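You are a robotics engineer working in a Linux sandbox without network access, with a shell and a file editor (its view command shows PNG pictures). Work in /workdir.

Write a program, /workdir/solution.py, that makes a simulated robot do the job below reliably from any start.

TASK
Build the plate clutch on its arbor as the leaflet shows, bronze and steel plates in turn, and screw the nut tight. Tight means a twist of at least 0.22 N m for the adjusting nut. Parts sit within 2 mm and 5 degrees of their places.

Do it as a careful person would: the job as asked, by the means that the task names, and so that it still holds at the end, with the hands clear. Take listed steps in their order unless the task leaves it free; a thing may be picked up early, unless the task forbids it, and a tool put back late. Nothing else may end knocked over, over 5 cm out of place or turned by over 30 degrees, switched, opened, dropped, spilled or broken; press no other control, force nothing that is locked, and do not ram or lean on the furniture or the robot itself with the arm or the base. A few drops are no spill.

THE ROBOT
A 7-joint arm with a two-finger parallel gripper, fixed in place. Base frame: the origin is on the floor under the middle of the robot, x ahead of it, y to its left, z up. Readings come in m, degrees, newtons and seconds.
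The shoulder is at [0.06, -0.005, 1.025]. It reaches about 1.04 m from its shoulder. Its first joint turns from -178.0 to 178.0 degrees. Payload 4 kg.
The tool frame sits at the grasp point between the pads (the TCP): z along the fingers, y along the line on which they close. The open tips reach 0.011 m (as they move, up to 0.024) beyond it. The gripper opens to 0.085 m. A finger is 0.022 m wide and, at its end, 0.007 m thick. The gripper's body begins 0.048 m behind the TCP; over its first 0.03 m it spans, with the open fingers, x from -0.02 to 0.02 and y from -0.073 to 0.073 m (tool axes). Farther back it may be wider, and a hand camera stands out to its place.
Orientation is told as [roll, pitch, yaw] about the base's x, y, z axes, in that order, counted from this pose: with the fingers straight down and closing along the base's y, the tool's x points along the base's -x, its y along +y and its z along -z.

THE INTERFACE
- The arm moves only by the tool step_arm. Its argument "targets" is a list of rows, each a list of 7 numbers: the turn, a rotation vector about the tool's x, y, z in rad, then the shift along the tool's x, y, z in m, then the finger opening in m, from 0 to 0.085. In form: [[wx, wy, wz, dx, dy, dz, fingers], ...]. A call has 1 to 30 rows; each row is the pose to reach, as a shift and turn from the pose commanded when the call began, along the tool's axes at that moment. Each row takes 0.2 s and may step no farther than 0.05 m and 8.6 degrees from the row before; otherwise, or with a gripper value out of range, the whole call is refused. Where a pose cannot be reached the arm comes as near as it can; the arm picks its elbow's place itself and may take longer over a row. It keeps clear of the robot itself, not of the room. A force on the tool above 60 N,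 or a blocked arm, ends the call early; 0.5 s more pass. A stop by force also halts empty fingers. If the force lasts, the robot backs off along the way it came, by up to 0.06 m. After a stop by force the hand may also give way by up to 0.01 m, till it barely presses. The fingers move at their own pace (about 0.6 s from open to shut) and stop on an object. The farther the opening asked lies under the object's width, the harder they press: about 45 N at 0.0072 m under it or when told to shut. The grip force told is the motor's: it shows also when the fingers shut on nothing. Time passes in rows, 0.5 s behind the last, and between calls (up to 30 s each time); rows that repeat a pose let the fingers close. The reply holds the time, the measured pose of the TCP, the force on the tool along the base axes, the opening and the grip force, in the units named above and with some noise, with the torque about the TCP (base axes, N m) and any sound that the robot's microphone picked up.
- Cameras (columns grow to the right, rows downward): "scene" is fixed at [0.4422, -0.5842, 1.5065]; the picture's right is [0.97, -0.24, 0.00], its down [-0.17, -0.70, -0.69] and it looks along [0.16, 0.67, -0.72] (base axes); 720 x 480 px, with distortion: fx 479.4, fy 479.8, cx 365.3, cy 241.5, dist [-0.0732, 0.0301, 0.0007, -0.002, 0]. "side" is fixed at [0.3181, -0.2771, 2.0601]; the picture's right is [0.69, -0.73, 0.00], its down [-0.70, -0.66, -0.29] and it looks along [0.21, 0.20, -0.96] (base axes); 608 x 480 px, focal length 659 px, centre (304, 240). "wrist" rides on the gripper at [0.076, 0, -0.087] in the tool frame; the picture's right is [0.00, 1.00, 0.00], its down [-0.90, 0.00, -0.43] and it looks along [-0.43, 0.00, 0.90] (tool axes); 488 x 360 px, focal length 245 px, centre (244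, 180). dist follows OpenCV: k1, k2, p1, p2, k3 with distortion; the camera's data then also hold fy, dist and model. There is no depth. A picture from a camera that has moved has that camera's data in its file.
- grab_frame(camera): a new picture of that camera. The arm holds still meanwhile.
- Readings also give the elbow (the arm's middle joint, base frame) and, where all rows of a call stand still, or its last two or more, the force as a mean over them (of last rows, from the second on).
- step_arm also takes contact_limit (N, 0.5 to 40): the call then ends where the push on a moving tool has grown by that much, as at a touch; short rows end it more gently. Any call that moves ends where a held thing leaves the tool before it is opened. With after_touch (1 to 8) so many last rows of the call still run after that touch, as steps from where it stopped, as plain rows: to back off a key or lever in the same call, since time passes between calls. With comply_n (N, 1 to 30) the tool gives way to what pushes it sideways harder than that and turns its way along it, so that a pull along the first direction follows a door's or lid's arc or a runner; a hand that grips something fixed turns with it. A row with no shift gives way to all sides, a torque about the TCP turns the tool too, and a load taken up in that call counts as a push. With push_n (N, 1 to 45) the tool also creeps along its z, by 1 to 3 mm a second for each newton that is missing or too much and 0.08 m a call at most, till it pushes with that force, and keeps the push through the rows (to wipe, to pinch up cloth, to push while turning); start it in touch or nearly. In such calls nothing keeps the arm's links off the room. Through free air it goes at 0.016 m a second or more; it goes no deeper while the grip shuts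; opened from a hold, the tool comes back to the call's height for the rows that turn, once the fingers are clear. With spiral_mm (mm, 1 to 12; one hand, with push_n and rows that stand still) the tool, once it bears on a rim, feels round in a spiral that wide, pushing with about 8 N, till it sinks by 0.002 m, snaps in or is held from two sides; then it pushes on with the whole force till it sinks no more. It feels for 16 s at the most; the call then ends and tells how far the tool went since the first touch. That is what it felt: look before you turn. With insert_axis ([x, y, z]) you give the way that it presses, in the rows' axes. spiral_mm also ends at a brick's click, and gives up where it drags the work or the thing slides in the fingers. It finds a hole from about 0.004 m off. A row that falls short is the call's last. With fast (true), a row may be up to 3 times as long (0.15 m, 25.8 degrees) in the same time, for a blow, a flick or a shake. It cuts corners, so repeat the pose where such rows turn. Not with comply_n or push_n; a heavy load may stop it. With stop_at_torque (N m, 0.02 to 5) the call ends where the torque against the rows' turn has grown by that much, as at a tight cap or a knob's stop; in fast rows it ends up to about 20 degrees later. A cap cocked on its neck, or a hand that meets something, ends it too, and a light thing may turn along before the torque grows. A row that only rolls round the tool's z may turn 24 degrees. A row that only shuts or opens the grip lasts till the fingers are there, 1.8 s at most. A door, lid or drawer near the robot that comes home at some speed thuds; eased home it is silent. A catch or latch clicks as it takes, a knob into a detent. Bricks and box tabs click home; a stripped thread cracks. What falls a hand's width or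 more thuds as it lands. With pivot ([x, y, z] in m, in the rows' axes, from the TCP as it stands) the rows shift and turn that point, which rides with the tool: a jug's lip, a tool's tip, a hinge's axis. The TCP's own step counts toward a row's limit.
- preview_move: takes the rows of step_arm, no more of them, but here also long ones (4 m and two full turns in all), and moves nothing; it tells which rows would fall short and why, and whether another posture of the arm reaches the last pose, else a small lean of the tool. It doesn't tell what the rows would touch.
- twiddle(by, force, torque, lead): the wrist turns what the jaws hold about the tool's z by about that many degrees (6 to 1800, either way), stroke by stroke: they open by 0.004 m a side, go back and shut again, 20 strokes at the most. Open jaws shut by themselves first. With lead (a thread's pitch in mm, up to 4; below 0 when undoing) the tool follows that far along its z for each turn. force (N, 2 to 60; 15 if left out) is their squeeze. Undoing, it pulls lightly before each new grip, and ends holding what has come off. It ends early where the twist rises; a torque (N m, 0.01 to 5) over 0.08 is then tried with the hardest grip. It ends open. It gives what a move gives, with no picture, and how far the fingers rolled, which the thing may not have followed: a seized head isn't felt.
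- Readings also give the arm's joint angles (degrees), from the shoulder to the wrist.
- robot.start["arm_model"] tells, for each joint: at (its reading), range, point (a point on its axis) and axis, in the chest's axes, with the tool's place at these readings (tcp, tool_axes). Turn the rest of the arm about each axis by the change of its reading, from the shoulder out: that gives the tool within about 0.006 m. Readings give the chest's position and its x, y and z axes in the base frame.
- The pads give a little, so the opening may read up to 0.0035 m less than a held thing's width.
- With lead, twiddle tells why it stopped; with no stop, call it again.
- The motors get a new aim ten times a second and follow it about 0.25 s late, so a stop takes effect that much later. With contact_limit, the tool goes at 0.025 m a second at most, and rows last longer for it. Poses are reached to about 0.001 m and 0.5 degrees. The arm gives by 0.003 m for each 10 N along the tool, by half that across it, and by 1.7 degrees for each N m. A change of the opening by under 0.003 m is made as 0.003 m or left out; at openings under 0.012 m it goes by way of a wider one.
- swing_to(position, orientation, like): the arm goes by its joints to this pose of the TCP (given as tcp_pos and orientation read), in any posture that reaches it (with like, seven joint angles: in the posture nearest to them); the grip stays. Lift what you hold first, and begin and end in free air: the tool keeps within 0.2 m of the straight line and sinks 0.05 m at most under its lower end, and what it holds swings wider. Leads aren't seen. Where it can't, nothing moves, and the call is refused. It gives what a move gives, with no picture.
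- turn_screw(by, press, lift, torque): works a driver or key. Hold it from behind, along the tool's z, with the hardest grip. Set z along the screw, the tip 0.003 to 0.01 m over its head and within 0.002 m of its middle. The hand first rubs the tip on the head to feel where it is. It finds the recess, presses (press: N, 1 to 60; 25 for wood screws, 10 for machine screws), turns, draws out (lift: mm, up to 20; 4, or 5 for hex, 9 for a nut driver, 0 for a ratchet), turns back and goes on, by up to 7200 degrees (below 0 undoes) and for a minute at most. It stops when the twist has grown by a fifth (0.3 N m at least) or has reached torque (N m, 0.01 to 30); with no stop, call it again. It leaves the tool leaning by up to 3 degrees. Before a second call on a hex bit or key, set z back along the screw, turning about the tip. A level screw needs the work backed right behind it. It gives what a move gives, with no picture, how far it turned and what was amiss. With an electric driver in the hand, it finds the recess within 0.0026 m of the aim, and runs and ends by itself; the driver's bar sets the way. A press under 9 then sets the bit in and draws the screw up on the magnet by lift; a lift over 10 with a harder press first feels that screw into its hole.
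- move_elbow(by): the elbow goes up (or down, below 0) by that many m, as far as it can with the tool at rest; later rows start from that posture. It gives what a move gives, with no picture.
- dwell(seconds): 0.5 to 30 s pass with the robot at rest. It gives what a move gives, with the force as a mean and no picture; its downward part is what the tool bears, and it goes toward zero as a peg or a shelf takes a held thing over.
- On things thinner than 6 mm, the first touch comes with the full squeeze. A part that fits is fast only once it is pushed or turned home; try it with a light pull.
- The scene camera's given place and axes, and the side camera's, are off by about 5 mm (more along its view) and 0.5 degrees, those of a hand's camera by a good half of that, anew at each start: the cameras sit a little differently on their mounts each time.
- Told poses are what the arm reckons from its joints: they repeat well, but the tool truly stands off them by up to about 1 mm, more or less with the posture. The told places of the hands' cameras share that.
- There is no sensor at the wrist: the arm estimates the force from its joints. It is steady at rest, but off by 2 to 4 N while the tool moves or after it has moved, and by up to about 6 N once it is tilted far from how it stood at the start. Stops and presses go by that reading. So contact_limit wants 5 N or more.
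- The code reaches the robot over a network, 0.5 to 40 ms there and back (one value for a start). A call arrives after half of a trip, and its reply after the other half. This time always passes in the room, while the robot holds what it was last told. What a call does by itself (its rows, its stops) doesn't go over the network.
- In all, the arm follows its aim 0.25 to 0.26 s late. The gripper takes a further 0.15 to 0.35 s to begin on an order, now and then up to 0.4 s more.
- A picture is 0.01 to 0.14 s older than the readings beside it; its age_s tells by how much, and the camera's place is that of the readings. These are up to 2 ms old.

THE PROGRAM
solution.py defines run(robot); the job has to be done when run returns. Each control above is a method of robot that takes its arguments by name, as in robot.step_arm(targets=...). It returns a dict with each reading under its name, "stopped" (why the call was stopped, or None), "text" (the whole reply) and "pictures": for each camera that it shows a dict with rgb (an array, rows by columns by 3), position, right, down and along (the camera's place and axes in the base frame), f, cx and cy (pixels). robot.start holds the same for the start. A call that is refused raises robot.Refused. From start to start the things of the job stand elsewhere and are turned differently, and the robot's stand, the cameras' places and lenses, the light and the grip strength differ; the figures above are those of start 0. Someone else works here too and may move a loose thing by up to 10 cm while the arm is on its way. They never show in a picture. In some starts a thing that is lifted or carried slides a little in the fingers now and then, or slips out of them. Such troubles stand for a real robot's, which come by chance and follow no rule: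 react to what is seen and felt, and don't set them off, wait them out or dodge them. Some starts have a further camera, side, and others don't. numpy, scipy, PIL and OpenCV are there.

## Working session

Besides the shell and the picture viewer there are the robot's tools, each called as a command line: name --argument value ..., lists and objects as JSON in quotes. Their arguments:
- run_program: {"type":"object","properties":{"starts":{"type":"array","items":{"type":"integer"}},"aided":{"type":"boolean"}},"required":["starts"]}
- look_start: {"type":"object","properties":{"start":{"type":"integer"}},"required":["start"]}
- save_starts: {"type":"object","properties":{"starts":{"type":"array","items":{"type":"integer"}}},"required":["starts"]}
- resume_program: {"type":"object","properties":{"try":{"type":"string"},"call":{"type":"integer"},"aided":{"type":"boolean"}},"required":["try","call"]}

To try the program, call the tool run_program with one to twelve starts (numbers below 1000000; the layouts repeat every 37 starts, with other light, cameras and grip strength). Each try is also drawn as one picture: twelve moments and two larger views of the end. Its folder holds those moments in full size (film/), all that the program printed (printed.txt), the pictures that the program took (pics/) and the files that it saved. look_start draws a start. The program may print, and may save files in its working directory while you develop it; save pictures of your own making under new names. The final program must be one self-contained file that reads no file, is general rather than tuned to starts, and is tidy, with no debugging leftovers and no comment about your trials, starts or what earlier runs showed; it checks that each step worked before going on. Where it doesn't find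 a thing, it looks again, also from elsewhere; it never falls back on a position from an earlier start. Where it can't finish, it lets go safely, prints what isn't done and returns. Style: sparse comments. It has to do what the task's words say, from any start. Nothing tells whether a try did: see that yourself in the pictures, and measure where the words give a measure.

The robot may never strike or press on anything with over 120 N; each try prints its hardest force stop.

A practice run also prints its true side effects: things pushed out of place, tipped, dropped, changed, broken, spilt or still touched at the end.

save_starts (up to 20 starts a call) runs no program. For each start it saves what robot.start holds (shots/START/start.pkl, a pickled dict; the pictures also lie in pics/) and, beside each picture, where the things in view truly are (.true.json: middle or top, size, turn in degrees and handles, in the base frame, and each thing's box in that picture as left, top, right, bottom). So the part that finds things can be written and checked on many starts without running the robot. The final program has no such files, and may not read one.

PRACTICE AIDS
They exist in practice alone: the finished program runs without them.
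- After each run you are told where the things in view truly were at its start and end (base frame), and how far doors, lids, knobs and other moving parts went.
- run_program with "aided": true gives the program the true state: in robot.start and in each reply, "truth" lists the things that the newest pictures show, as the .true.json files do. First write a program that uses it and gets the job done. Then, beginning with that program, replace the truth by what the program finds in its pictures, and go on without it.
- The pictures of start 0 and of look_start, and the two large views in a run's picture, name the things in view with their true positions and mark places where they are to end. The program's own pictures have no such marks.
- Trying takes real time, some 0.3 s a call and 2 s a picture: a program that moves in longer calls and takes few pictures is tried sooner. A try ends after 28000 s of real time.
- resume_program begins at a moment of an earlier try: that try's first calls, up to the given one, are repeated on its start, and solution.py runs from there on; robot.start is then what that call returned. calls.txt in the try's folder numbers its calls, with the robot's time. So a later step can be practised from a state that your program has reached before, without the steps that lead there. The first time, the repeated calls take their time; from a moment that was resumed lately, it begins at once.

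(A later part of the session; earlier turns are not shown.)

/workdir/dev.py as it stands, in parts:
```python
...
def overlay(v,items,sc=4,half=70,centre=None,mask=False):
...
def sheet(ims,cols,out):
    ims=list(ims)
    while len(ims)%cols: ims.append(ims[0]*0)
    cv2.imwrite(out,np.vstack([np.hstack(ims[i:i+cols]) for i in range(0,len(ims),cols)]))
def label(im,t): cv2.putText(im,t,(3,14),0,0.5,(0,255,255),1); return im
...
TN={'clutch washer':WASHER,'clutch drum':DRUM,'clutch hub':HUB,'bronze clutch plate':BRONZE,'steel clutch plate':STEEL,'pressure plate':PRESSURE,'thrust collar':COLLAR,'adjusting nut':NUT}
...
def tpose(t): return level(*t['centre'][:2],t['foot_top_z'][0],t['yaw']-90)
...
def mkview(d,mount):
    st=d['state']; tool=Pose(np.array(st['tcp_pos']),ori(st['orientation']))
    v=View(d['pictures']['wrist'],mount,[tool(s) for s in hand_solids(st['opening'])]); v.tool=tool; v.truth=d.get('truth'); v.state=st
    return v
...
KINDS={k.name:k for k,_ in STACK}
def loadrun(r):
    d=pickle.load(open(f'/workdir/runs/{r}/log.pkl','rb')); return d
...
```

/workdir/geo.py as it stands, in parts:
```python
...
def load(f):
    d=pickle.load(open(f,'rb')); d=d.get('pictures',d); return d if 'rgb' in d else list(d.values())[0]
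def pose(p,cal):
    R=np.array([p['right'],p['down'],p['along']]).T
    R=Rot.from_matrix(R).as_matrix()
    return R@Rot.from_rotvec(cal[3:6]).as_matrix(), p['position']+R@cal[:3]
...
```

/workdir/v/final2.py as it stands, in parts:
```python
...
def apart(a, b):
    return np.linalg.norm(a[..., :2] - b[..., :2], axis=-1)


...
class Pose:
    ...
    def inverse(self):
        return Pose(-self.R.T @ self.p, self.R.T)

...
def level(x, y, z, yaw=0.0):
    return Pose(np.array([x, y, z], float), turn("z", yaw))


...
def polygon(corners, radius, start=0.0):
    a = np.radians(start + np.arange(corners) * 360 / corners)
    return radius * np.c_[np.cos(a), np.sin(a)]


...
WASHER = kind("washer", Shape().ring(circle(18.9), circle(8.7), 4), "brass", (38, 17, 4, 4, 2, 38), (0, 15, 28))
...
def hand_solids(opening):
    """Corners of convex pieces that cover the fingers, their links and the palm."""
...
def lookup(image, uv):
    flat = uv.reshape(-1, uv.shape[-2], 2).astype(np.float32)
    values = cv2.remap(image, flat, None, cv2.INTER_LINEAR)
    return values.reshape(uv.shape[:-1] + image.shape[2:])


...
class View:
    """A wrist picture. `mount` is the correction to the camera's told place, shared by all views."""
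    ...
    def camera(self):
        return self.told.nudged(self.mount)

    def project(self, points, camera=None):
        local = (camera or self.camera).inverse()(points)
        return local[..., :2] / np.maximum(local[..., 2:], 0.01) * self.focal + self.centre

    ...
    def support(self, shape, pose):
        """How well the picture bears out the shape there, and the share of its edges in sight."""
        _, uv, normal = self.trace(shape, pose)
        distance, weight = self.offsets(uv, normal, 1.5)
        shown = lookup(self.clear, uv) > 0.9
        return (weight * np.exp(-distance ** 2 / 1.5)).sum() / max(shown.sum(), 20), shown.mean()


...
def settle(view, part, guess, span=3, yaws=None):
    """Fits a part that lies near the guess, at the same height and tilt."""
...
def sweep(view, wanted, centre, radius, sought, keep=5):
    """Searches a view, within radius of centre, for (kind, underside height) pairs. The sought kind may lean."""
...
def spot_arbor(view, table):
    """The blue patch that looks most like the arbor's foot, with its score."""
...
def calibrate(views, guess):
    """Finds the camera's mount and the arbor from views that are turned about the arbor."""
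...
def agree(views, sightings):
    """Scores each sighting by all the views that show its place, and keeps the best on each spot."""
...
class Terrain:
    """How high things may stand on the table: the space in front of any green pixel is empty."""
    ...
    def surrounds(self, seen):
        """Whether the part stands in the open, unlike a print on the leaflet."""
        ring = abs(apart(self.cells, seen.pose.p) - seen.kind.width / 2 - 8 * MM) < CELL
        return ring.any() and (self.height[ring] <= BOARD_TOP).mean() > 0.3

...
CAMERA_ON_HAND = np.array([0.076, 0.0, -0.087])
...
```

```bash
cd /workdir; ls runs/071_start1015/pics | head -80; cat src/c_view.py src/d_find.py
```

```text
000_scene.json
000_scene.png
000_side.json
000_side.png
000_wrist.json
000_wrist.png
005_wrist.json
005_wrist.png
007_wrist.json
007_wrist.png
009_wrist.json
009_wrist.png
012_wrist.json
012_wrist.png
016_wrist.json
016_wrist.png
018_wrist.json
018_wrist.png
026_wrist.json
026_wrist.png
028_wrist.json
028_wrist.png
030_wrist.json
030_wrist.png
033_wrist.json
033_wrist.png
035_wrist.json
035_wrist.png
037_wrist.json
037_wrist.png
040_wrist.json
040_wrist.png
042_wrist.json
042_wrist.png
045_wrist.json
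045_wrist.png
047_wrist.json
047_wrist.png
049_wrist.json
049_wrist.png
052_wrist.json
052_wrist.png
055_wrist.json
055_wrist.png
057_wrist.json
057_wrist.png
059_wrist.json
059_wrist.png
062_wrist.json
062_wrist.png
064_wrist.json
064_wrist.png
066_wrist.json
066_wrist.png
069_wrist.json
069_wrist.png
071_wrist.json
071_wrist.png
074_wrist.json
074_wrist.png
076_wrist.json
076_wrist.png
079_wrist.json
079_wrist.png
081_wrist.json
081_wrist.png
083_wrist.json
083_wrist.png
086_wrist.json
086_wrist.png
088_wrist.json
088_wrist.png
090_wrist.json
090_wrist.png
093_wrist.json
093_wrist.png
095_wrist.json
095_wrist.png

# ---------------------------------------------------------------- pictures and edge fitting

def lookup(image, uv):
    flat = uv.reshape(-1, uv.shape[-2], 2).astype(np.float32)
    values = cv2.remap(image, flat, None, cv2.INTER_LINEAR)
    return values.reshape(uv.shape[:-1] + image.shape[2:])


def gradients(image):
    smooth = cv2.GaussianBlur(image, (0, 0), 0.6)
    return (cv2.Scharr(smooth, -1, 1, 0) / 32, cv2.Scharr(smooth, -1, 0, 1) / 32,
            1.5 + 0.025 * smooth.mean(2))


def edge_field(gx, gy, floor):
    """Edge direction as a doubled angle, of length 1 on a clear edge and 0 on a plain surface."""
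    xx, yy, xy = (gx * gx).sum(2), (gy * gy).sum(2), (gx * gy).sum(2)
    return np.dstack([xx - yy, 2 * xy]) / (xx + yy + 6 * floor ** 2)[..., None]


def doubled(normal):
    return np.stack([normal[..., 0] ** 2 - normal[..., 1] ** 2, 2 * normal[..., 0] * normal[..., 1]], -1)


def colour_masks(rgb):
    """Sorts the pixels by colour, with the green table top as the reference for the camera's cast."""
    smooth = cv2.GaussianBlur(rgb, (0, 0), 0.8) + 3
    red, blue = np.log(smooth[..., 0] / smooth[..., 1]), np.log(smooth[..., 2] / smooth[..., 1])
    light = smooth.mean(2)
    table = (red + blue < -0.26) & (abs(red - blue) < 0.4) & (light > 25)
    table_light = 90
    if table.sum() > 2000:
        red, blue = red - np.median(red[table]) - 0.24, blue - np.median(blue[table]) - 0.19
        table_light = np.median(light[table])
    grey = (abs(red - 0.04) < 0.12) & (abs(blue + 0.09) < 0.14)
    masks = dict(green=(red < -0.12) & (blue < -0.07) & (blue > -0.4) & (light > 20),
                 blue=(blue > 0.12) & (red < 0), red=(red > 0.15) & (red + blue > 0),
                 brass=(blue < -0.18) & (red > -0.06) & (red + blue < -0.1) & (light > 0.5 * table_light),
                 metal=grey & (light > 0.7 * table_light), dark=grey & (light < 1.2 * table_light))
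    return {name: mask.astype(np.float32) for name, mask in masks.items()}


class View:
    """A wrist picture. `mount` is the correction to the camera's told place, shared by all views."""

    def __init__(self, picture, mount, hand):
        axes = np.array([picture["right"], picture["down"], picture["along"]]).T
        self.told = Pose(np.array(picture["position"], float), Rotation.from_matrix(axes).as_matrix())
        self.mount = mount
        self.focal = picture["f"]
        self.centre = np.array([picture["cx"], picture["cy"]]) - 0.5
        self.rgb = picture["rgb"].astype(np.float32)
        self.clear = np.zeros(self.rgb.shape[:2], np.float32)
        self.clear[3:-3, 3:-3] = 1
        for solid in hand:
            self.hide(solid)
        self.gx, self.gy, self.floor = gradients(self.rgb)
        self.edges = edge_field(self.gx, self.gy, self.floor) * self.clear[..., None]
        self.colours = colour_masks(self.rgb)

    @property
    def camera(self):
        return self.told.nudged(self.mount)

    def project(self, points, camera=None):
        local = (camera or self.camera).inverse()(points)
        return local[..., :2] / np.maximum(local[..., 2:], 0.01) * self.focal + self.centre

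    def on_plane(self, uv, z):
        camera = self.camera
        rays = np.c_[(np.atleast_2d(uv) - self.centre) / self.focal, np.ones(np.size(uv) // 2)] @ camera.R.T
        return camera.p + rays * (z - camera.p[2]) / np.minimum(rays[:, 2:], -0.3)

    def hide(self, corners):
        outline = cv2.convexHull(np.round(self.project(corners)).astype(np.int32))
        cv2.fillConvexPoly(self.clear, outline, 0)

    def trace(self, shape, pose):
        """The shape's visible edge points, their places in the picture and their normals there."""
        rows = shape.seen_from(pose.inverse()(self.camera.p))
        uv = self.project(pose(rows[:, :3]))
        along = unit(self.project(pose(rows[:, :3] + 1e-4 * rows[:, 3:6])) - uv)
        return rows, uv, along[:, ::-1] * (1, -1)

    def offsets(self, uv, normal, reach):
        """Distance along each normal to the nearest clear edge, and a weight for it."""
        steps = np.arange(-reach - 1, reach + 1.01, 0.5)
        line = uv[:, None] + steps[:, None] * normal[:, None]
        gx, gy = lookup(self.gx, line), lookup(self.gy, line)
        nx, ny = normal.T[:, :, None, None]
        across = np.linalg.norm(gx * nx + gy * ny, axis=2)
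        along = np.linalg.norm(gx * ny - gy * nx, axis=2)
        left, middle, right = across[:, :-2], across[:, 1:-1], across[:, 2:]
        quality = (across ** 2 / (across ** 2 + 4 * along ** 2 + 6 * lookup(self.floor, line) ** 2 + 1e-6))[:, 1:-1]
        merit = np.sqrt(middle) * quality * (middle >= left) * (middle > right) * np.exp(-(steps[1:-1] / reach) ** 2)
        best = np.arange(len(uv)), merit.argmax(1)
        bend = np.minimum(left[best] - 2 * middle[best] + right[best], -1e-6)
        distance = steps[1:-1][best[1]] + np.clip(0.25 * (left[best] - right[best]) / bend, -0.25, 0.25)
        return distance, quality[best] * (merit[best] > 0) * (lookup(self.clear, uv) > 0.9)

    def support(self, shape, pose):
        """How well the picture bears out the shape there, and the share of its edges in sight."""
        _, uv, normal = self.trace(shape, pose)
        distance, weight = self.offsets(uv, normal, 1.5)
        shown = lookup(self.clear, uv) > 0.9
        return (weight * np.exp(-distance ** 2 / 1.5)).sum() / max(shown.sum(), 20), shown.mean()


def refine(views, shape, pose, slack, mount_slack=None, reaches=(3, 2.5, 2, 1.5, 1.5), axes=None):
    """Fits a pose, and with mount_slack the camera's mount too, to the edges in the views.

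    slack holds the likely shifts and turns, along the given axes or else the shape's own.
    """
    mount = views[0].mount
    frame = Pose(pose.p, pose.R if axes is None else axes)
    inner = frame.inverse() @ pose
    sigma = np.r_[slack, np.zeros(6) if mount_slack is None else mount_slack]
    free = np.flatnonzero(sigma)
    x = np.r_[np.zeros(6), mount]
    for reach in reaches:
        system, wanted = [np.diag(1 / sigma[free])], [-x[free] / sigma[free]]
        for view in views:
            rows, uv, normal = view.trace(shape, frame.nudged(x) @ inner)
            distance, weight = view.offsets(uv, normal, reach)
            weight = np.sqrt(weight / (1 + (2.5 * distance / reach) ** 2)) / 0.8
            points = inner(rows[:, :3])
            moved = [view.project(frame.nudged(y)(points), view.told.nudged(y[6:])) - uv
                     for y in x + 1e-5 * np.eye(12)[free]]
            system.append(((np.array(moved) * normal).sum(2) / 1e-5 * weight).T)
            wanted.append(distance * weight)
        x[free] += np.linalg.lstsq(np.vstack(system), np.concatenate(wanted), rcond=None)[0]
        mount[:] = x[6:]
    return frame.nudged(x) @ inner


# ---------------------------------------------------------------- finding parts

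FAINT, CLEAR = 0.3, 0.45
TILTS = [spin(np.r_[tilt, 0]) for count, angle in [(6, 0.2), (8, 0.45), (10, 0.72), (12, 1.0)]
         for tilt in polygon(count, angle)]
CLOSE_UP_OFFSET = np.array([0.3 * MM, 0.0, 0.0])  # edges seen at a slant between the fingers appear too near


@dataclass(eq=False)
class Sighting:
    kind: Kind
    pose: Pose
    score: float


def best_shift(view, shape, poses, span):
    """The pose, slid sideways in the picture by up to span pixels, whose edges fit best."""
    steps = np.arange(-span, span + 0.5)
    shifts = np.stack(np.meshgrid(steps, steps), -1).reshape(-1, 1, 2)
    found = []
    for pose in poses:
        _, uv, normal = view.trace(shape, pose)
        scores = (lookup(view.edges, uv + shifts) * doubled(normal)).sum(2).mean(1)
        found.append((scores.max(), pose, shifts[scores.argmax(), 0]))
    _, pose, shift = max(found, key=lambda f: f[0])
    middle = pose(shape.rows[:, :3].mean(0))
    return pose.shifted(view.on_plane(view.project(middle) + shift, middle[2])[0] - middle)


def judge(view, part, pose):
    """From 0 to 1: how well edges and colour show this kind of part at the pose."""
    support, shown = view.support(part.shape, pose)
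    face = np.c_[polygon(24, (part.width + part.bore) / 4) * (part.bore > 0, 1), np.full(24, part.face)]
    uv = view.project(pose(face))
    clear = lookup(view.clear, uv)
    colour = (lookup(view.colours[part.colour], uv) * clear).sum() / max(clear.sum(), 6)
    return support * min(1.0, colour / 0.7) * min(1.0, shown / 0.6)


def settle(view, part, guess, span=3, yaws=None):
    """Fits a part that lies near the guess, at the same height and tilt."""
    if yaws is None:
        yaws = np.arange(0, part.period or 1, 5)
    pose = best_shift(view, part.shape, [guess @ level(0, 0, 0, yaw) for yaw in yaws], span)
    pose = refine([view], part.shape, pose, [2 * MM, 2 * MM, 0, 0, 0, 0.1 * bool(part.period)],
                  reaches=(2, 1.5, 1.5), axes=np.eye(3))
    return Sighting(part, pose, judge(view, part, pose))


def merit(seen):
    """A part is taken to lie flat unless a tilt fits clearly better."""
    return seen.score - 0.08 * (seen.pose.tilt > 0.01) - seen.pose.tilt / 500


def locate(views, part, near):
    """Fits a part at any height and tilt from two views."""
    face = np.array([0, 0, part.face])

    def fit(guess):
        fits = [settle(view, part, guess, 16, np.arange(0, part.period or 1, 10)) for view in views]
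        rays = [unit(seen.pose(face) - view.camera.p) for seen, view in zip(fits, views)]
        across = [np.eye(3) - np.outer(ray, ray) for ray in rays]
        middle = np.linalg.lstsq(sum(across), sum(a @ view.camera.p for a, view in zip(across, views)), rcond=None)[0]
        R = max(fits, key=lambda seen: seen.score).pose.R
        slack = [2 * MM] * 3 + [0.1 * (guess.tilt > 0)] * 2 + [0.15 * bool(part.period)]
        pose = refine(views, part.shape, Pose(middle - R @ face, R), slack)
        return Sighting(part, pose, np.mean([judge(view, part, pose) for view in views]))

    best = max((fit(Pose(near, R)) for R in [np.eye(3)] + TILTS), key=merit)
    return max(best, fit(Pose(best.pose(face) - face)), key=merit)


def lean_over(view, seen):
    """The sighting, or a steeply tilted one in its place that fits better."""
    yaws = seen.pose.yaw + np.array([-8, 0, 8] if seen.kind.period else [0])
    return max([seen] + [settle(view, seen.kind, Pose(seen.pose.p, R), 4, yaws) for R in TILTS[6:]], key=merit)


def fit_in_hand(view, part, tool, expected):
    """The part in the tool's frame. It may have slid across the pads and, less likely, along them or swung."""
    pinch = Pose(expected((0, 0, part.grip_height)))
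    shifts = MM * np.array([(x, y, 0) for x in np.arange(-12, 12.1, 0.75) for y in (-0.6, 0, 0.6)]) @ tool.R.T

    def rough(sink, swing):
        pose = tool @ pinch @ Pose(sink * MM * UP, turn("y", swing)) @ pinch.inverse() @ expected
        rows, _, normal = view.trace(part.shape, pose)
        scores = (lookup(view.edges, view.project(pose(rows[:, :3]) + shifts[:, None])) * doubled(normal)).sum((1, 2))
        return scores.max() / np.sqrt(len(rows)), pose.shifted(shifts[scores.argmax()])

    def fine(pose, sink, swing):
        yaws = wrap(np.arange(0, part.period or 1, 5), part.period or 1)
        pose = best_shift(view, part.shape, [pose @ level(0, 0, 0, yaw) for yaw in yaws], 0)
        pose = refine([view], part.shape, pose, [2 * MM, MM, sink, 0.003, swing, 0.08 * bool(part.period)], axes=tool.R)
        evidence = view.support(part.shape, pose)[0] * np.sqrt(len(view.trace(part.shape, pose)[0]))
        return evidence, Sighting(part, tool.inverse() @ pose, judge(view, part, pose))

    evidence, plain = fine(rough(0, 0)[1], 0.1 * MM, 0.003)
    others = [rough(sink, swing) for sink in range(-6, 9, 2) for swing in range(-28, 29, 7)]
    others.sort(key=lambda f: -f[0])
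    better, other = max((fine(pose, MM, 0.05) for _, pose in others[:4]), key=lambda f: f[0])
    change = plain.pose.inverse() @ other.pose
    seen = other if better > 1.15 * evidence and (np.linalg.norm(change.p) > 2.3 * MM or change.tilt > 4) else plain
    return Sighting(part, seen.pose.shifted(CLOSE_UP_OFFSET), seen.score)


def face_kernels(part, scale):
    """Filters that answer to the rims and to the colour of a part's top face, seen from straight above."""
    rows = part.shape.rows[part.shape.rows[:, 13] < 2]
    half = int(np.hypot(*rows[:, :2].T).max() * scale) + 2
    rims = np.zeros((2 * half + 1, 2 * half + 1, 2), np.float32)
    weight = 1 / np.bincount(rows[:, 13].astype(int))[rows[:, 13].astype(int)] / 2
    yaws = np.arange(0, 360, 15)
    for yaw in yaws:
        R = turn("z", yaw)[:2, :2]
        column, row = (np.round(rows[:, :2] @ R.T * scale).astype(int) + half).T
        np.add.at(rims, (row, column), -doubled(rows[:, 3:5] @ R.T) * weight[:, None] / len(yaws))
    radius = np.hypot(*np.mgrid[-half:half + 1, -half:half + 1]) / scale
    face = ((radius > part.bore / 2 + MM) & (radius < part.width / 2 - MM)).astype(np.float32)
    return rims, face / face.sum()


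def sweep(view, wanted, centre, radius, sought, keep=5):
    """Searches a view, within radius of centre, for (kind, underside height) pairs. The sought kind may lean."""
    eye, plane = view.camera.p, np.mean([z for _, z in wanted]) + 8 * MM
    height, width = view.clear.shape
    footprint = view.on_plane(np.array([(0, 30), (width, 30), (0, height), (width, height)]), plane)[:, :2]
    low = np.maximum.reduce([footprint.min(0), centre[:2] - radius - 0.05, eye[:2] - 0.4])
    high = np.minimum.reduce([footprint.max(0), centre[:2] + radius + 0.05, eye[:2] + 0.4])
    if (high - low).min() < 0.05:
        return []
    x, y = np.meshgrid(np.arange(low[0], high[0], MM), np.arange(low[1], high[1], MM))
    grid = np.dstack([x, y, np.full_like(x, plane)])
    uv = view.project(grid)
    clear = lookup(view.clear, uv)
    edges = edge_field(*gradients(lookup(view.rgb, uv))) * (clear[..., None] > 0.9)
    found = []
    for part, z in wanted:
        zoom = (eye[2] - plane) / (eye[2] - z - part.face)
        rims, face = face_kernels(part, zoom / MM)
        score = sum(cv2.filter2D(edges[..., k].copy(), -1, rims[..., k].copy()) for k in (0, 1))
        score *= cv2.filter2D(lookup(view.colours[part.colour], uv) * clear, -1, face)
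        peaks = np.argwhere((score == cv2.dilate(score, np.ones((13, 13)))) & (score > 0.1))
        for row, column in sorted(peaks, key=lambda peak: -score[tuple(peak)])[:keep]:
            spot = eye[:2] + (grid[row, column, :2] - eye[:2]) / zoom
            if np.linalg.norm(spot - centre[:2]) < radius:
                seen = settle(view, part, level(*spot, z), 2)
                doubtful = part is sought and part.height < part.width / 2 and seen.score < CLEAR
                found.append(lean_over(view, seen) if doubtful else seen)
    return found


def grey_lumps(views, cells, posts):
    """The middles of the grey things of a part's size that stand on the cells, leaving out the known posts."""
    shown, grey = 0.0, 0.0
    for view in views:
        uv = view.project(cells + 16 * MM * UP)
        shown += lookup(view.clear, uv)
        grey += lookup(view.clear * np.maximum(view.colours["metal"], view.colours["dark"]), uv)
    mask = grey > 0.6 * np.maximum(shown, 0.5)
    for post in posts:
        mask &= apart(cells, post) > post[2] + 2 * MM
    labels, _ = ndimage.label(ndimage.binary_opening(mask))
    return [cells[labels == k].mean(0) for k, size in enumerate(np.bincount(labels.ravel())) if 12 < size < 400]


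def fit_lump(views, lump, kinds, heights):
    """What each view that shows the lump makes of it, for each of these kinds and heights."""
    return [settle(view, part, level(*lump[:2], z), 12, np.arange(0, part.period, 10))
            for view in views if lookup(view.clear, view.project(lump[None]))[0] > 0.9
            for part in kinds for z in heights]


def spot_arbor(view, table):
    """The blue patch that looks most like the arbor's foot, with its score."""
    blue = cv2.morphologyEx(view.colours["blue"] * view.clear, cv2.MORPH_CLOSE, np.ones((5, 5)))
    outlines, _ = cv2.findContours(blue.astype(np.uint8), cv2.RETR_EXTERNAL, cv2.CHAIN_APPROX_NONE)
    found = [(0.0, None)]
    for outline in outlines:
        patch = view.on_plane(outline[:, 0], table + 7 * MM)[:, :2] / MM
        middle, size, angle = cv2.minAreaRect(patch.astype(np.float32))
        if not (55 < min(size) < 110 and 75 < max(size) < 135):
            continue
        yaws = wrap(angle, 90) + np.add.outer([0, 90], [-6, -3, 0, 3, 6]).ravel()
        pose = best_shift(view, ARBOR, [level(*np.multiply(middle, MM), table, wrap(y, 180)) for y in yaws], 12)
        pose = refine([view], ARBOR, pose, [5 * MM, 5 * MM, 5 * MM, 0, 0, 0.05])
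        support, shown = view.support(ARBOR, pose)
        found.append((support * shown, pose))
    return max(found, key=lambda f: f[0])


def calibrate(views, guess):
    """Finds the camera's mount and the arbor from views that are turned about the arbor."""
    fits = [refine([view], ARBOR, best_shift(view, ARBOR, [guess], 24), [5 * MM, 5 * MM, 3 * MM, 0, 0, 0.02])
            for view in views]
    system = np.vstack([np.c_[-view.told.R, np.eye(3)[:, :2]] for view in views])
    wanted = np.concatenate([fit.p - (0, 0, guess.p[2]) for fit in fits])
    solution = np.linalg.lstsq(system, wanted, rcond=None)[0]
    views[0].mount[:3] += solution[:3]
    return refine(views, ARBOR, Pose(np.r_[solution[3:], guess.p[2]], guess.R), [2 * MM, 2 * MM, 1e-5, 0, 0, 0.02],
                  [4 * MM] * 3 + [0.008] * 3, reaches=(4, 3, 3, 2, 2, 1.5, 1.5, 1.5))


def agree(views, sightings):
    """Scores each sighting by all the views that show its place, and keeps the best on each spot."""
    scored, kept = [], []
    for seen in sorted(sightings, key=lambda s: -s.score):
        if seen.score > FAINT and not any(overlap(seen, other) and other.score > seen.score for other in scored):
            showing = [view for view in views if view.support(seen.kind.shape, seen.pose)[1] > 0.85]
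            scores = sorted(settle(view, seen.kind, seen.pose, 3, [0]).score for view in showing)
            scored.append(Sighting(seen.kind, seen.pose, np.mean(scores[-2:] + [seen.score])))
    for seen in sorted(scored, key=lambda s: -s.score):
        if seen.score > FAINT and not any(overlap(seen, other) for other in kept):
            kept.append(seen)
    return kept


def overlap(a, b):
    return apart(a.pose.p, b.pose.p) < 0.4 * (a.kind.width + b.kind.width)
```

View /workdir/runs/071_start1015/film.png

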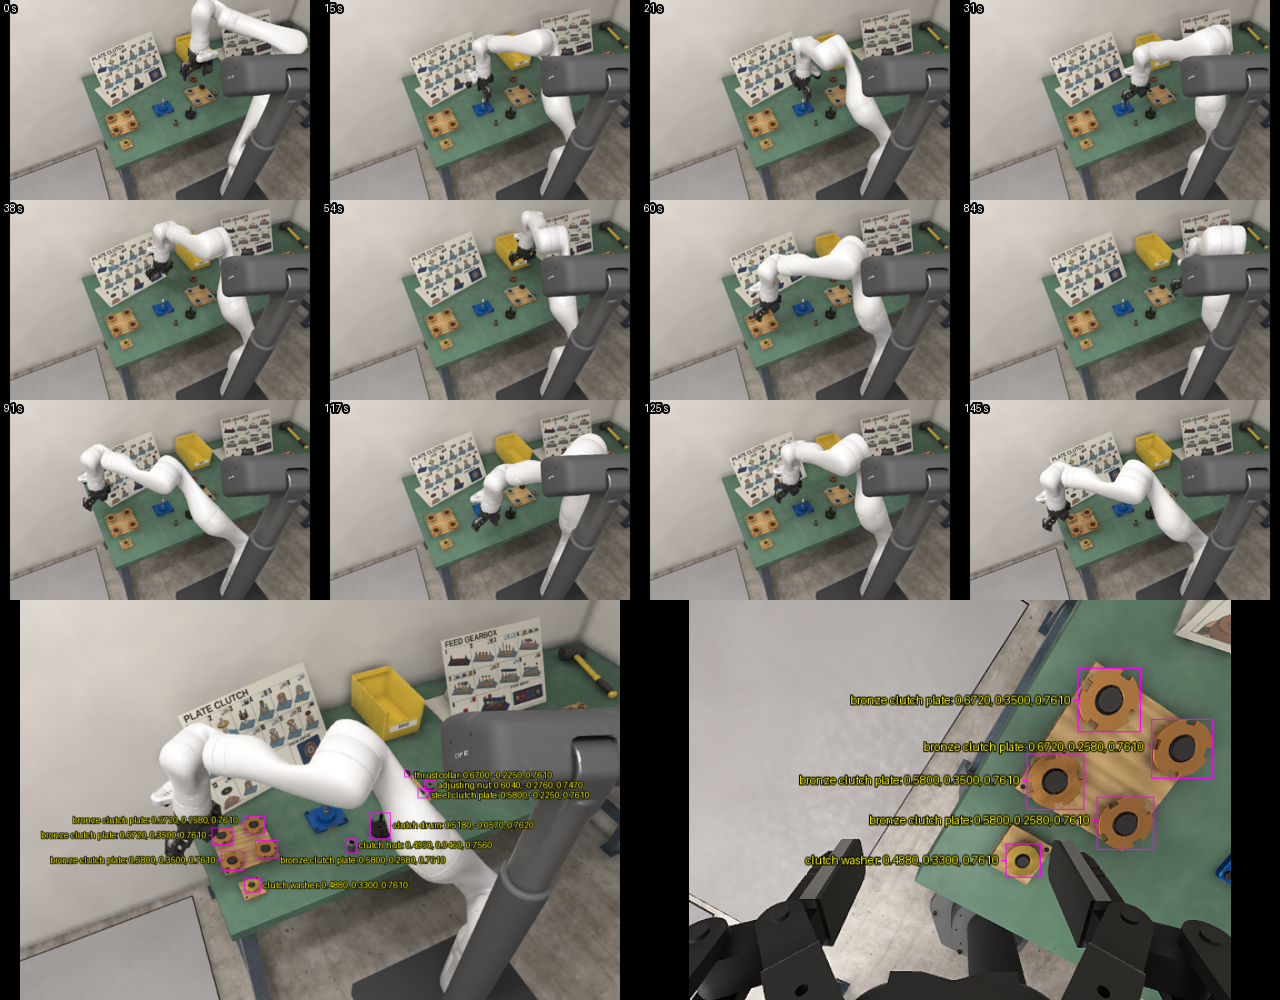

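```bash
cd /workdir; cat dev.py; cat src/e_plan.py | head -90; cat runs/071_start1015/pics/037_wrist.json; sed -n '/^WASHER/,/^$/p' src/b_shape.py | head -30
```

```text
import pickle,glob,sys,os
for f in sorted(glob.glob('/workdir/src/[a-y]_*.py')): exec(compile(open(f).read(),f,'exec'))
def ori(o): return Rotation.from_euler('xyz',o,degrees=True).as_matrix()@np.diag([-1.,1,-1])
def loadv(f,mount):
    d=pickle.load(open(f,'rb')); st=d['state']; tool=Pose(np.array(st['tcp_pos']),ori(st['orientation']))
    hand=[tool(s) for s in hand_solids(st['opening'])] if 'hand_solids' in globals() else []
    v=View(d['pictures']['wrist'],mount,hand); v.tool=tool; v.truth=d.get('truth'); v.state=st
    return v
def overlay(v,items,sc=4,half=70,centre=None,mask=False):
    c=np.round(v.project(items[0][1].p if centre is None else centre)).astype(int)
    M=np.float32([[-sc,0,sc*(c[0]+half)],[0,-sc,sc*(c[1]+half)]])
    rgb=v.rgb[...,::-1].copy()
    if mask: rgb[...,2]+=60*(1-v.clear)
    im=cv2.warpAffine(np.clip(rgb,0,255).astype(np.uint8),M,(2*half*sc,2*half*sc),flags=cv2.INTER_CUBIC)
    for sh,pose in items:
        _,uv,n=v.trace(sh,pose)
        for q in uv@M[:,:2].T+M[:,2]: cv2.circle(im,(int(round(q[0])),int(round(q[1]))),1,(255,0,255),-1)
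    return im
def sheet(ims,cols,out):
    ims=list(ims)
    while len(ims)%cols: ims.append(ims[0]*0)
    cv2.imwrite(out,np.vstack([np.hstack(ims[i:i+cols]) for i in range(0,len(ims),cols)]))
def label(im,t): cv2.putText(im,t,(3,14),0,0.5,(0,255,255),1); return im
def arbor_truth(s):
    import json
    for f in glob.glob(f'/workdir/shots/{s%37}/pics/*.true.json'):
        d=json.load(open(f)); d=d if isinstance(d,list) else d.get('things',list(d.values())[0])
        for t in d:
            if t['name']=='clutch washer': return np.round((np.array(t['centre'][:2])+[0.137,-0.27])/0.005)*0.005
np.set_printoptions(suppress=True,linewidth=200,precision=2)
KN={'washer':WASHER,'drum':DRUM,'hub':HUB,'b':BRONZE,'s':STEEL,'press':PRESSURE,'collar':COLLAR,'nut':NUT}
TN={'clutch washer':WASHER,'clutch drum':DRUM,'clutch hub':HUB,'bronze clutch plate':BRONZE,'steel clutch plate':STEEL,'pressure plate':PRESSURE,'thrust collar':COLLAR,'adjusting nut':NUT}
NAMES='washer drum hub b0 s1 b2 s3 b4 s5 b6 press collar nut'.split()
def kn(n): return KN.get(n) or KN[n[0]]
def tpose(t): return level(*t['centre'][:2],t['foot_top_z'][0],t['yaw']-90)
def calib(s):
    m=np.zeros(6); V=[loadv(f'/workdir/runs/010_start{s}/cal{i}.pkl',m) for i in range(4)]; P=level(*arbor_truth(s),0.74)
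    ms=[.003]*3+[.008]*3
    P=refine(V,ARBOR,P,[.002,.002,.0001,0,0,.01],ms,(8,7,6,5,4,3,3,2,2,1.5,1.5,1.5))
    return m,P
def cals(): return pickle.load(open('/workdir/cal.pkl','rb'))
def mkview(d,mount):
    st=d['state']; tool=Pose(np.array(st['tcp_pos']),ori(st['orientation']))
    v=View(d['pictures']['wrist'],mount,[tool(s) for s in hand_solids(st['opening'])]); v.tool=tool; v.truth=d.get('truth'); v.state=st
    return v
def raw(v): return np.ascontiguousarray(v.rgb[::-1,::-1,::-1]).astype(np.uint8)
def alltruth(pics):
    T={}
    for p in pics:
        for t in p['truth'] or []: T[(t['name'],round(t['centre'][0],2),round(t['centre'][1],2))]=t
    return list(T.values())
KINDS={k.name:k for k,_ in STACK}
def loadrun(r):
    d=pickle.load(open(f'/workdir/runs/{r}/log.pkl','rb')); return d
def truthof(v,part,near):
    T=[t for t in v.truth or [] if TN.get(t['name']) is part]
    return min(T,key=lambda t:np.linalg.norm(np.array(t['centre'])-near),default=None)

# ---------------------------------------------------------------- room for the hand

SHOULDER = np.array([0.06, -0.005, 1.025])
UPPER_ARM, FOREARM, WRIST_BEHIND_TCP = 0.4208, 0.3144, 0.3095
WRIST_NEAREST, WRIST_REACH = 0.32, 0.722
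MOST_WRIST_BEND = 106
MOST_HEADING = 125
RIGHTING_LEAN = 48  # of the hand that takes a part which is to get a quarter turn
BOARD_TOP = 10 * MM
CARRY_HEIGHT = 100 * MM
CELL = 3 * MM
LEVELS = MM * np.array([0, 5, 10, 16, 25, 40, 60, 80, 100, 125, 150, 180, 220])


def hand_axes(heading, lean=0.0):
    """At heading 0 the camera is on the far side; a lean above 0 points the fingers toward the camera's side."""
    return turn("z", heading) @ HAND_DOWN @ turn("y", lean)


def heading_of(R):
    return Pose(np.zeros(3), R @ HAND_DOWN).yaw


def bearing(point):
    return np.degrees(np.arctan2(point[1] - SHOULDER[1], point[0] - SHOULDER[0]))


def to_wrist(tool):
    return tool.p - WRIST_BEHIND_TCP * tool.R[:, 2] - SHOULDER


def stretch(tool):
    return np.linalg.norm(to_wrist(tool))


def wrist_bend(tool):
    """The angle between forearm and hand, with the elbow up."""
    length, along = stretch(tool), unit(to_wrist(tool))
    dip = np.arccos(min(1.0, (length ** 2 + FOREARM ** 2 - UPPER_ARM ** 2) / (2 * length * FOREARM)))
    forearm = np.cos(dip) * along + np.sin(dip) * unit(along[2] * along - UP)
    return np.degrees(np.arccos(np.clip(forearm @ tool.R[:, 2], -1, 1)))


def in_reach(tool, lift):
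    above = tool.raised(lift)
    return WRIST_NEAREST < stretch(tool) and stretch(above) < WRIST_REACH and wrist_bend(above) < MOST_WRIST_BEND


def lowest_tip(tool, opening):
    return tool(hand_solids(opening)[0])[:, 2].min()


class Terrain:
    """How high things may stand on the table: the space in front of any green pixel is empty."""

    def __init__(self, views, centre):
        self.corner = centre - (0.42, 0.57, 0)
        x, y = np.mgrid[0:0.9:CELL, 0:1.14:CELL]
        self.cells = self.corner + np.dstack([x, y, 0 * x])
        self.height = np.full(x.shape, 0.3)
        greens = [cv2.morphologyEx(view.colours["green"] * view.clear, cv2.MORPH_OPEN, np.ones((3, 3)))
                  for view in views]
        for height in LEVELS[::-1]:
            for view, green in zip(views, greens):
                self.height[lookup(green, view.project(self.cells + height * UP)) > 0.9] = height
        self.bare = self.height == 0
        self.height[np.cumsum(self.bare, axis=0) == 0] = 0
        self.height = np.minimum(self.height, np.maximum(ndimage.grey_opening(self.height, 7), 0.04))
        self.gaps = None

    def flatten(self, point, radius, height):
        near = apart(self.cells, point) < radius
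        self.height[near] = np.minimum(self.height[near], height)
        self.gaps = None

    def leave_out(self, seen):
        self.flatten(seen.pose.p, seen.kind.width / 2 + 0.03, BOARD_TOP)
        self.flatten(seen.pose.p, seen.kind.width / 2 + 3 * MM, 0.0)

    def surrounds(self, seen):
        """Whether the part stands in the open, unlike a print on the leaflet."""
        ring = abs(apart(self.cells, seen.pose.p) - seen.kind.width / 2 - 8 * MM) < CELL
        return ring.any() and (self.height[ring] <= BOARD_TOP).mean() > 0.3

    def crowding(self, points, margins, posts):
        """0 where all points keep their margins, 1 where one touches. Posts are rows of x, y, radius, top."""
        if self.gaps is None:
            distance = ndimage.distance_transform_edt
            self.gaps = CELL * np.array([distance(self.height <= h) - distance(self.height > h) for h in LEVELS])
{"position": [0.5631, 0.3168, 1.0404], "right": [0.3892, -0.9212, -0.0029], "down": [-0.8967, -0.3795, 0.2278], "along": [-0.2109, -0.086, -0.9737], "f": 245.2, "cx": 244.0, "cy": 180.0, "age_s": 0.039}WASHER = kind("washer", Shape().ring(circle(18.9), circle(8.7), 4), "brass", (38, 17, 4, 4, 2, 38), (0, 15, 28))
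DRUM = kind("drum", drum_shape(), "dark", (58, 17, 12, 45, 6, 38), (90, 15, 20))
HUB = kind("hub", Shape().ring(hexagon(21.6), hexagon(13.6), 31, 1), "metal", (22, 14, 31, 32, 18, 69), (60, 60, 8))
BRONZE = kind("bronze plate", Shape().ring(notched_disc(29, 10.8, 5.7), circle(14), 4), "brass",
              (58, 28, 4, 4, 2, 71), (90, 90, 28))
STEEL = kind("steel plate", Shape().ring(circle(22.8), hexagon(23.5), 4), "metal", (46, 24, 4, 4, 2, 70), (60, 30, 15))
PRESSURE = kind("pressure plate", Shape().ring(circle(22.4), hexagon(24.2), 11, 0), "red",
                (46, 24, 11, 11, 6, 70), (60, 30, 15))
COLLAR = kind("thrust collar", Shape().ring(circle(18.9), circle(5.9), 4, 0), "dark",
              (38, 11, 4, 4, 2, 90), (0, 15, 28))
NUT = kind("adjusting nut", Shape().ring(circle(16.7), circle(5.5), 15, 4), "metal",
           (34, 11, 15, 15, 8, 90), (0, 15, 0))
```

```bash
cd /workdir; cat > t33.py <<'E'
exec(open('dev.py').read())
import json
from PIL import Image
def jview(f,mount,opening=.085):
    p=json.load(open(f[:-4]+'.json')); p['rgb']=np.array(Image.open(f).convert('RGB'))
    cam=Pose(np.array(p['position']),Rotation.from_matrix(np.array([p['right'],p['down'],p['along']]).T).as_matrix())
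    on=Pose(CAMERA_ON_HAND,Rotation.from_matrix(np.array([[0,1,0],[-.90,0,-.43],[-.43,0,.90]]).T).as_matrix())
    tool=cam@on.inverse()
    v=View(p,mount,[tool(s) for s in hand_solids(opening)]); v.tool=tool; return v
def runviews(run):
    m=np.zeros(6); V=[jview(f,m) for f in sorted(glob.glob(f'runs/{run}/pics/*_wrist.png'))[1:]]
    for k in range(5):
        sc,g=spot_arbor(V[k],.74)
        if sc>.35: break
    sc,g=spot_arbor(V[k+1],.74); C=V[k+2:k+6]
    a=calibrate(C,g); a=calibrate(C,level(*a.p[:2],.74,a.yaw))
    return a,V[k+6:]
if __name__=='__main__':
    a,V=runviews('071_start1015'); print(a.p,V[0].mount*1000)
    w=np.array([.488,.33,.759]); ims=[]
    for i,v in enumerate(V):
        if v.support(WASHER.shape,level(*w))[1]<.8: continue
        s=settle(v,WASHER,level(*w),4)
        face=np.c_[polygon(24,(WASHER.width+WASHER.bore)/4),np.full(24,WASHER.face)]; uv=v.project(s.pose(face))
        rgb=lookup(v.rgb,uv).mean(0)
        print(i,'score %.2f'%s.score,'support %.2f %.2f'%v.support(WASHER.shape,s.pose),'brass %.2f'%lookup(v.colours['brass'],uv).mean(),rgb, 'green share %.2f'%v.colours['green'].mean(), (s.pose.p-w)*1000)
        ims.append(label(overlay(v,[(WASHER.shape,s.pose)],3,45),str(i)))
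    sheet(ims,5,'pics/w.png')
    for k in (0,6,12,18):
        views=V[k:k+6]; T=Terrain(views,a.p); f=[s for v in views for s in sweep(v,[(WASHER,.759)],a.p,.47,None)]
        print(k,[(round(s.score,2),s.pose.p.round(3).tolist()) for s in f if s.score>.2]); f=agree(views,f); print('  agree',[(round(s.score,2),s.pose.p.round(3).tolist(),T.surrounds(s)) for s in f])
E
python3 t33.py
```

```text
[0.62 0.06 0.74] [ 1.65  2.32 -2.79  7.17 -2.29 -0.14]
4 score 0.80 support 0.80 1.00 brass 1.00 [254.73 252.31 171.95] green share 0.33 [-0.32  1.45  0.  ]
5 score 0.00 support 0.78 1.00 brass 0.00 [254.72 254.7  250.58] green share 0.34 [-0.28  0.53  0.  ]
10 score 0.73 support 0.73 1.00 brass 0.90 [254.72 254.57 183.65] green share 0.33 [-0.23  1.65  0.  ]
11 score 0.00 support 0.79 1.00 brass 0.00 [254.82 254.84 249.49] green share 0.34 [-0.07  0.34  0.  ]
14 score 0.73 support 0.73 1.00 brass 1.00 [254.84 254.82 179.43] green share 0.47 [0.99 0.27 0.  ]
18 score 0.74 support 0.74 1.00 brass 1.00 [243.67 210.76 102.81] green share 0.26 [-0.83  1.32  0.  ]
19 score 0.66 support 0.66 1.00 brass 1.00 [189.5  157.84  73.18] green share 0.22 [-1.06  0.29  0.  ]
22 score 0.74 support 0.74 1.00 brass 1.00 [254.63 253.46 144.68] green share 0.38 [ 0.29 -0.22  0.  ]
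25 score 0.00 support 0.66 1.00 brass 0.00 [254.8  254.75 254.71] green share 0.51 [0.2  1.12 0.  ]
26 score 0.68 support 0.68 1.00 brass 1.00 [162.86 134.21  61.45] green share 0.19 [-0.84  1.86  0.  ]
27 score 0.60 support 0.60 1.00 brass 1.00 [161.61 131.78  59.7 ] green share 0.14 [-2.05  0.55  0.  ]
28 score 0.23 support 0.82 1.00 brass 0.20 [254.8  254.79 244.57] green share 0.37 [-0.02  0.11  0.  ]
29 score 0.71 support 0.71 0.90 brass 1.00 [175.26 145.25  68.22] green share 0.21 [-0.85  0.76  0.  ]
0 [(np.float64(0.68), [0.49, 0.33, 0.759]), (np.float64(0.24), [0.501, 0.306, 0.759]), (np.float64(0.36), [0.495, 0.316, 0.759]), (np.float64(0.22), [0.582, 0.252, 0.759]), (np.float64(0.23), [0.576, 0.256, 0.759]), (np.float64(0.26), [0.675, 0.265, 0.759]), (np.float64(0.23), [0.678, 0.257, 0.759]), (np.float64(0.21), [0.63, 0.233, 0.759]), (np.float64(0.79), [0.488, 0.331, 0.759]), (np.float64(0.31), [0.513, 0.323, 0.759]), (np.float64(0.31), [0.5, 0.328, 0.759]), (np.float64(0.26), [0.582, 0.254, 0.759]), (np.float64(0.25), [0.676, 0.256, 0.759]), (np.float64(0.25), [0.586, 0.35, 0.759]), (np.float64(0.24), [0.669, 0.252, 0.759]), (np.float64(0.24), [0.584, 0.26, 0.759]), (np.float64(0.24), [0.581, 0.253, 0.759]), (np.float64(0.23), [0.574, 0.257, 0.759])]
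  agree [(np.float64(0.53), [0.488, 0.331, 0.759], np.False_)]
6 [(np.float64(0.77), [0.489, 0.33, 0.759]), (np.float64(0.24), [0.501, 0.307, 0.759]), (np.float64(0.31), [0.495, 0.316, 0.759]), (np.float64(0.24), [0.575, 0.256, 0.759]), (np.float64(0.23), [0.584, 0.253, 0.759]), (np.float64(0.25), [0.67, 0.254, 0.759]), (np.float64(0.25), [0.675, 0.265, 0.759]), (np.float64(0.2), [0.599, 0.327, 0.759]), (np.float64(0.73), [0.488, 0.332, 0.759]), (np.float64(0.29), [0.512, 0.323, 0.759]), (np.float64(0.32), [0.501, 0.328, 0.759]), (np.float64(0.27), [0.578, 0.265, 0.759]), (np.float64(0.26), [0.677, 0.256, 0.759]), (np.float64(0.25), [0.586, 0.349, 0.759]), (np.float64(0.22), [0.669, 0.252, 0.759]), (np.float64(0.25), [0.581, 0.252, 0.759]), (np.float64(0.25), [0.574, 0.255, 0.759]), (np.float64(0.24), [0.585, 0.26, 0.759])]
  agree [(np.float64(0.5), [0.489, 0.33, 0.759], np.False_)]
12 [(np.float64(0.72), [0.489, 0.33, 0.759]), (np.float64(0.34), [0.492, 0.319, 0.759]), (np.float64(0.22), [0.575, 0.256, 0.759]), (np.float64(0.25), [0.581, 0.357, 0.759]), (np.float64(0.23), [0.678, 0.256, 0.759]), (np.float64(0.24), [0.675, 0.263, 0.759]), (np.float64(0.24), [0.67, 0.253, 0.759]), (np.float64(0.23), [0.678, 0.354, 0.759])]
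  agree [(np.float64(0.73), [0.489, 0.33, 0.759], np.False_)]
18 [(np.float64(0.74), [0.487, 0.331, 0.759]), (np.float64(0.42), [0.498, 0.332, 0.759]), (np.float64(0.26), [0.585, 0.351, 0.759]), (np.float64(0.24), [0.676, 0.257, 0.759]), (np.float64(0.24), [0.675, 0.353, 0.759]), (np.float64(0.66), [0.487, 0.33, 0.759]), (np.float64(0.24), [0.668, 0.252, 0.759]), (np.float64(0.23), [0.676, 0.259, 0.759]), (np.float64(0.22), [0.584, 0.26, 0.759]), (np.float64(0.24), [0.585, 0.35, 0.759]), (np.float64(0.75), [0.488, 0.33, 0.759]), (np.float64(0.33), [0.489, 0.32, 0.759])]
  agree [(np.float64(0.74), [0.488, 0.33, 0.759], np.False_)]
```

View /workdir/pics/w.png

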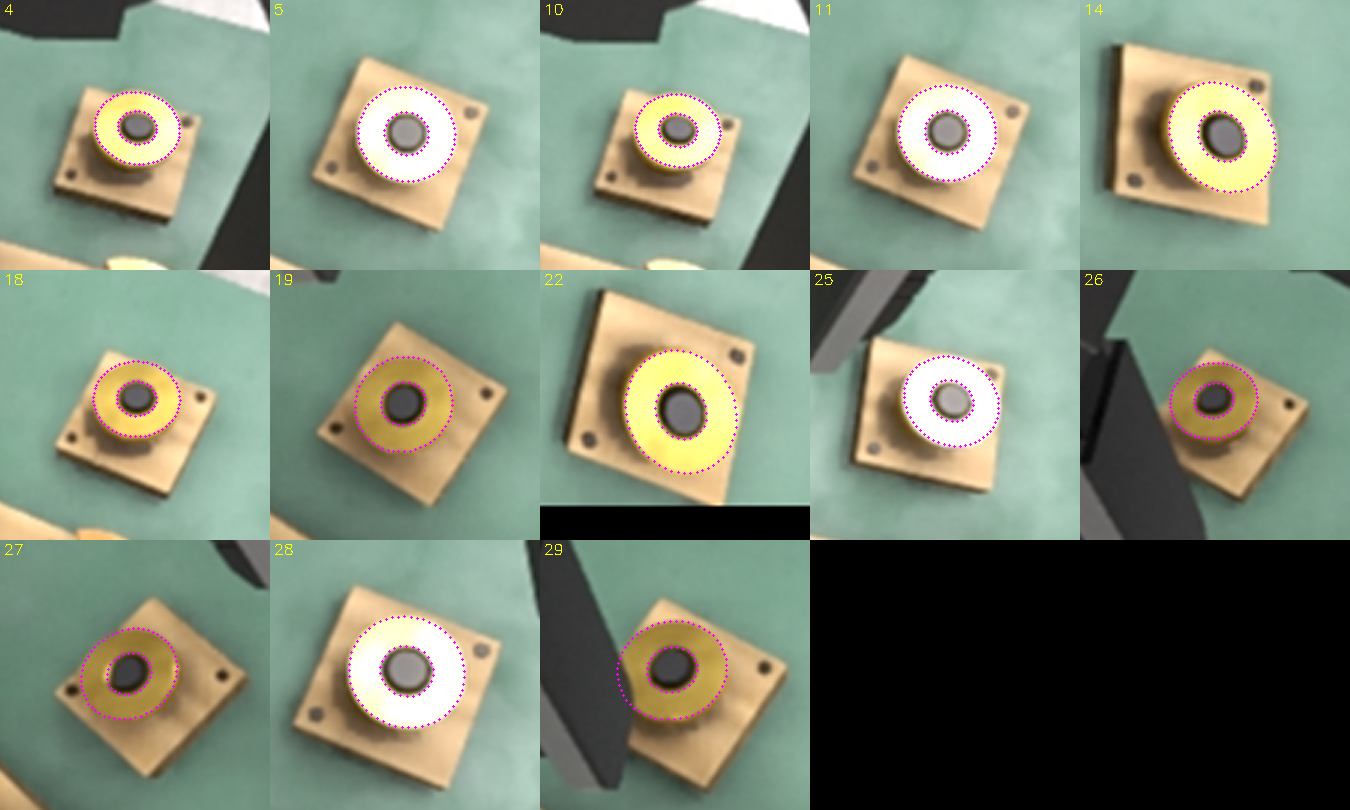

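```bash
cd /workdir; nproc; uptime; cat > t34.py <<'E'
exec(open('dev.py').read())
from multiprocessing import Pool
def one(r):
    out=[]
    try: d=loadrun(r)
    except Exception: return out
    if d['mount'] is None: return out
    for i,p in enumerate(d['pics']):
        if i<6 or not p['truth']: continue
        v=None
        for t in p['truth']:
            part=TN.get(t['name'])
            if part is None or (t.get('tilt') or 0)>3: continue
            pose=tpose(t)
            if apart(pose.p,d['arbor'][0])<.02: continue
            v=v or mkview(p,d['mount'])
            if np.linalg.norm(v.camera.p-pose.p)>.42 or v.support(part.shape,pose)[1]<.9: continue
            s=settle(v,part,pose,2,[0]); sup=v.support(part.shape,s.pose)[0]
            if sup<.45: continue
            face=np.c_[polygon(24,(part.width+part.bore)/4),np.full(24,part.face)]; uv=v.project(s.pose(face))
            g=v.colours['green']>0
            out.append((r,i,part.name,sup,lookup(v.colours[part.colour],uv).mean(),np.median(lookup(v.rgb,uv),0),np.median(v.rgb[g],0) if g.sum() else np.zeros(3),s.pose.p))
    return out
if __name__=='__main__':
    R=[os.path.basename(os.path.dirname(f)) for f in sorted(glob.glob('runs/*/log.pkl'))]
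    seen={}
    for r in R:
        if os.path.getsize(f'runs/{r}/log.pkl')>15e6: seen[r.split('start')[1]]=r
    print(len(seen))
    with Pool(4) as P: O=sum(P.map(one,list(seen.values())),[])
    pickle.dump(O,open('t34.pkl','wb'))
    for k in KINDS:
        c=np.array([o[4] for o in O if o[2]==k]); print(k,len(c),'<.5: %.3f  <.2: %.3f'%((c<.5).mean(),(c<.2).mean()))
E
time OMP_NUM_THREADS=1 python3 t34.py
```

```text
2
 07:13:14 up 16:09,  0 users,  load average: 0.09, 0.11, 0.23
94
washer 285 <.5: 0.028  <.2: 0.011
drum 474 <.5: 0.006  <.2: 0.000
hub 672 <.5: 0.000  <.2: 0.000
bronze plate 2762 <.5: 0.002  <.2: 0.000
steel plate 2582 <.5: 0.003  <.2: 0.001
pressure plate 1680 <.5: 0.000  <.2: 0.000
thrust collar 846 <.5: 0.000  <.2: 0.000
adjusting nut 2077 <.5: 0.000  <.2: 0.000
real	2m21.259s
user	3m49.595s
sys	0m43.262s
```

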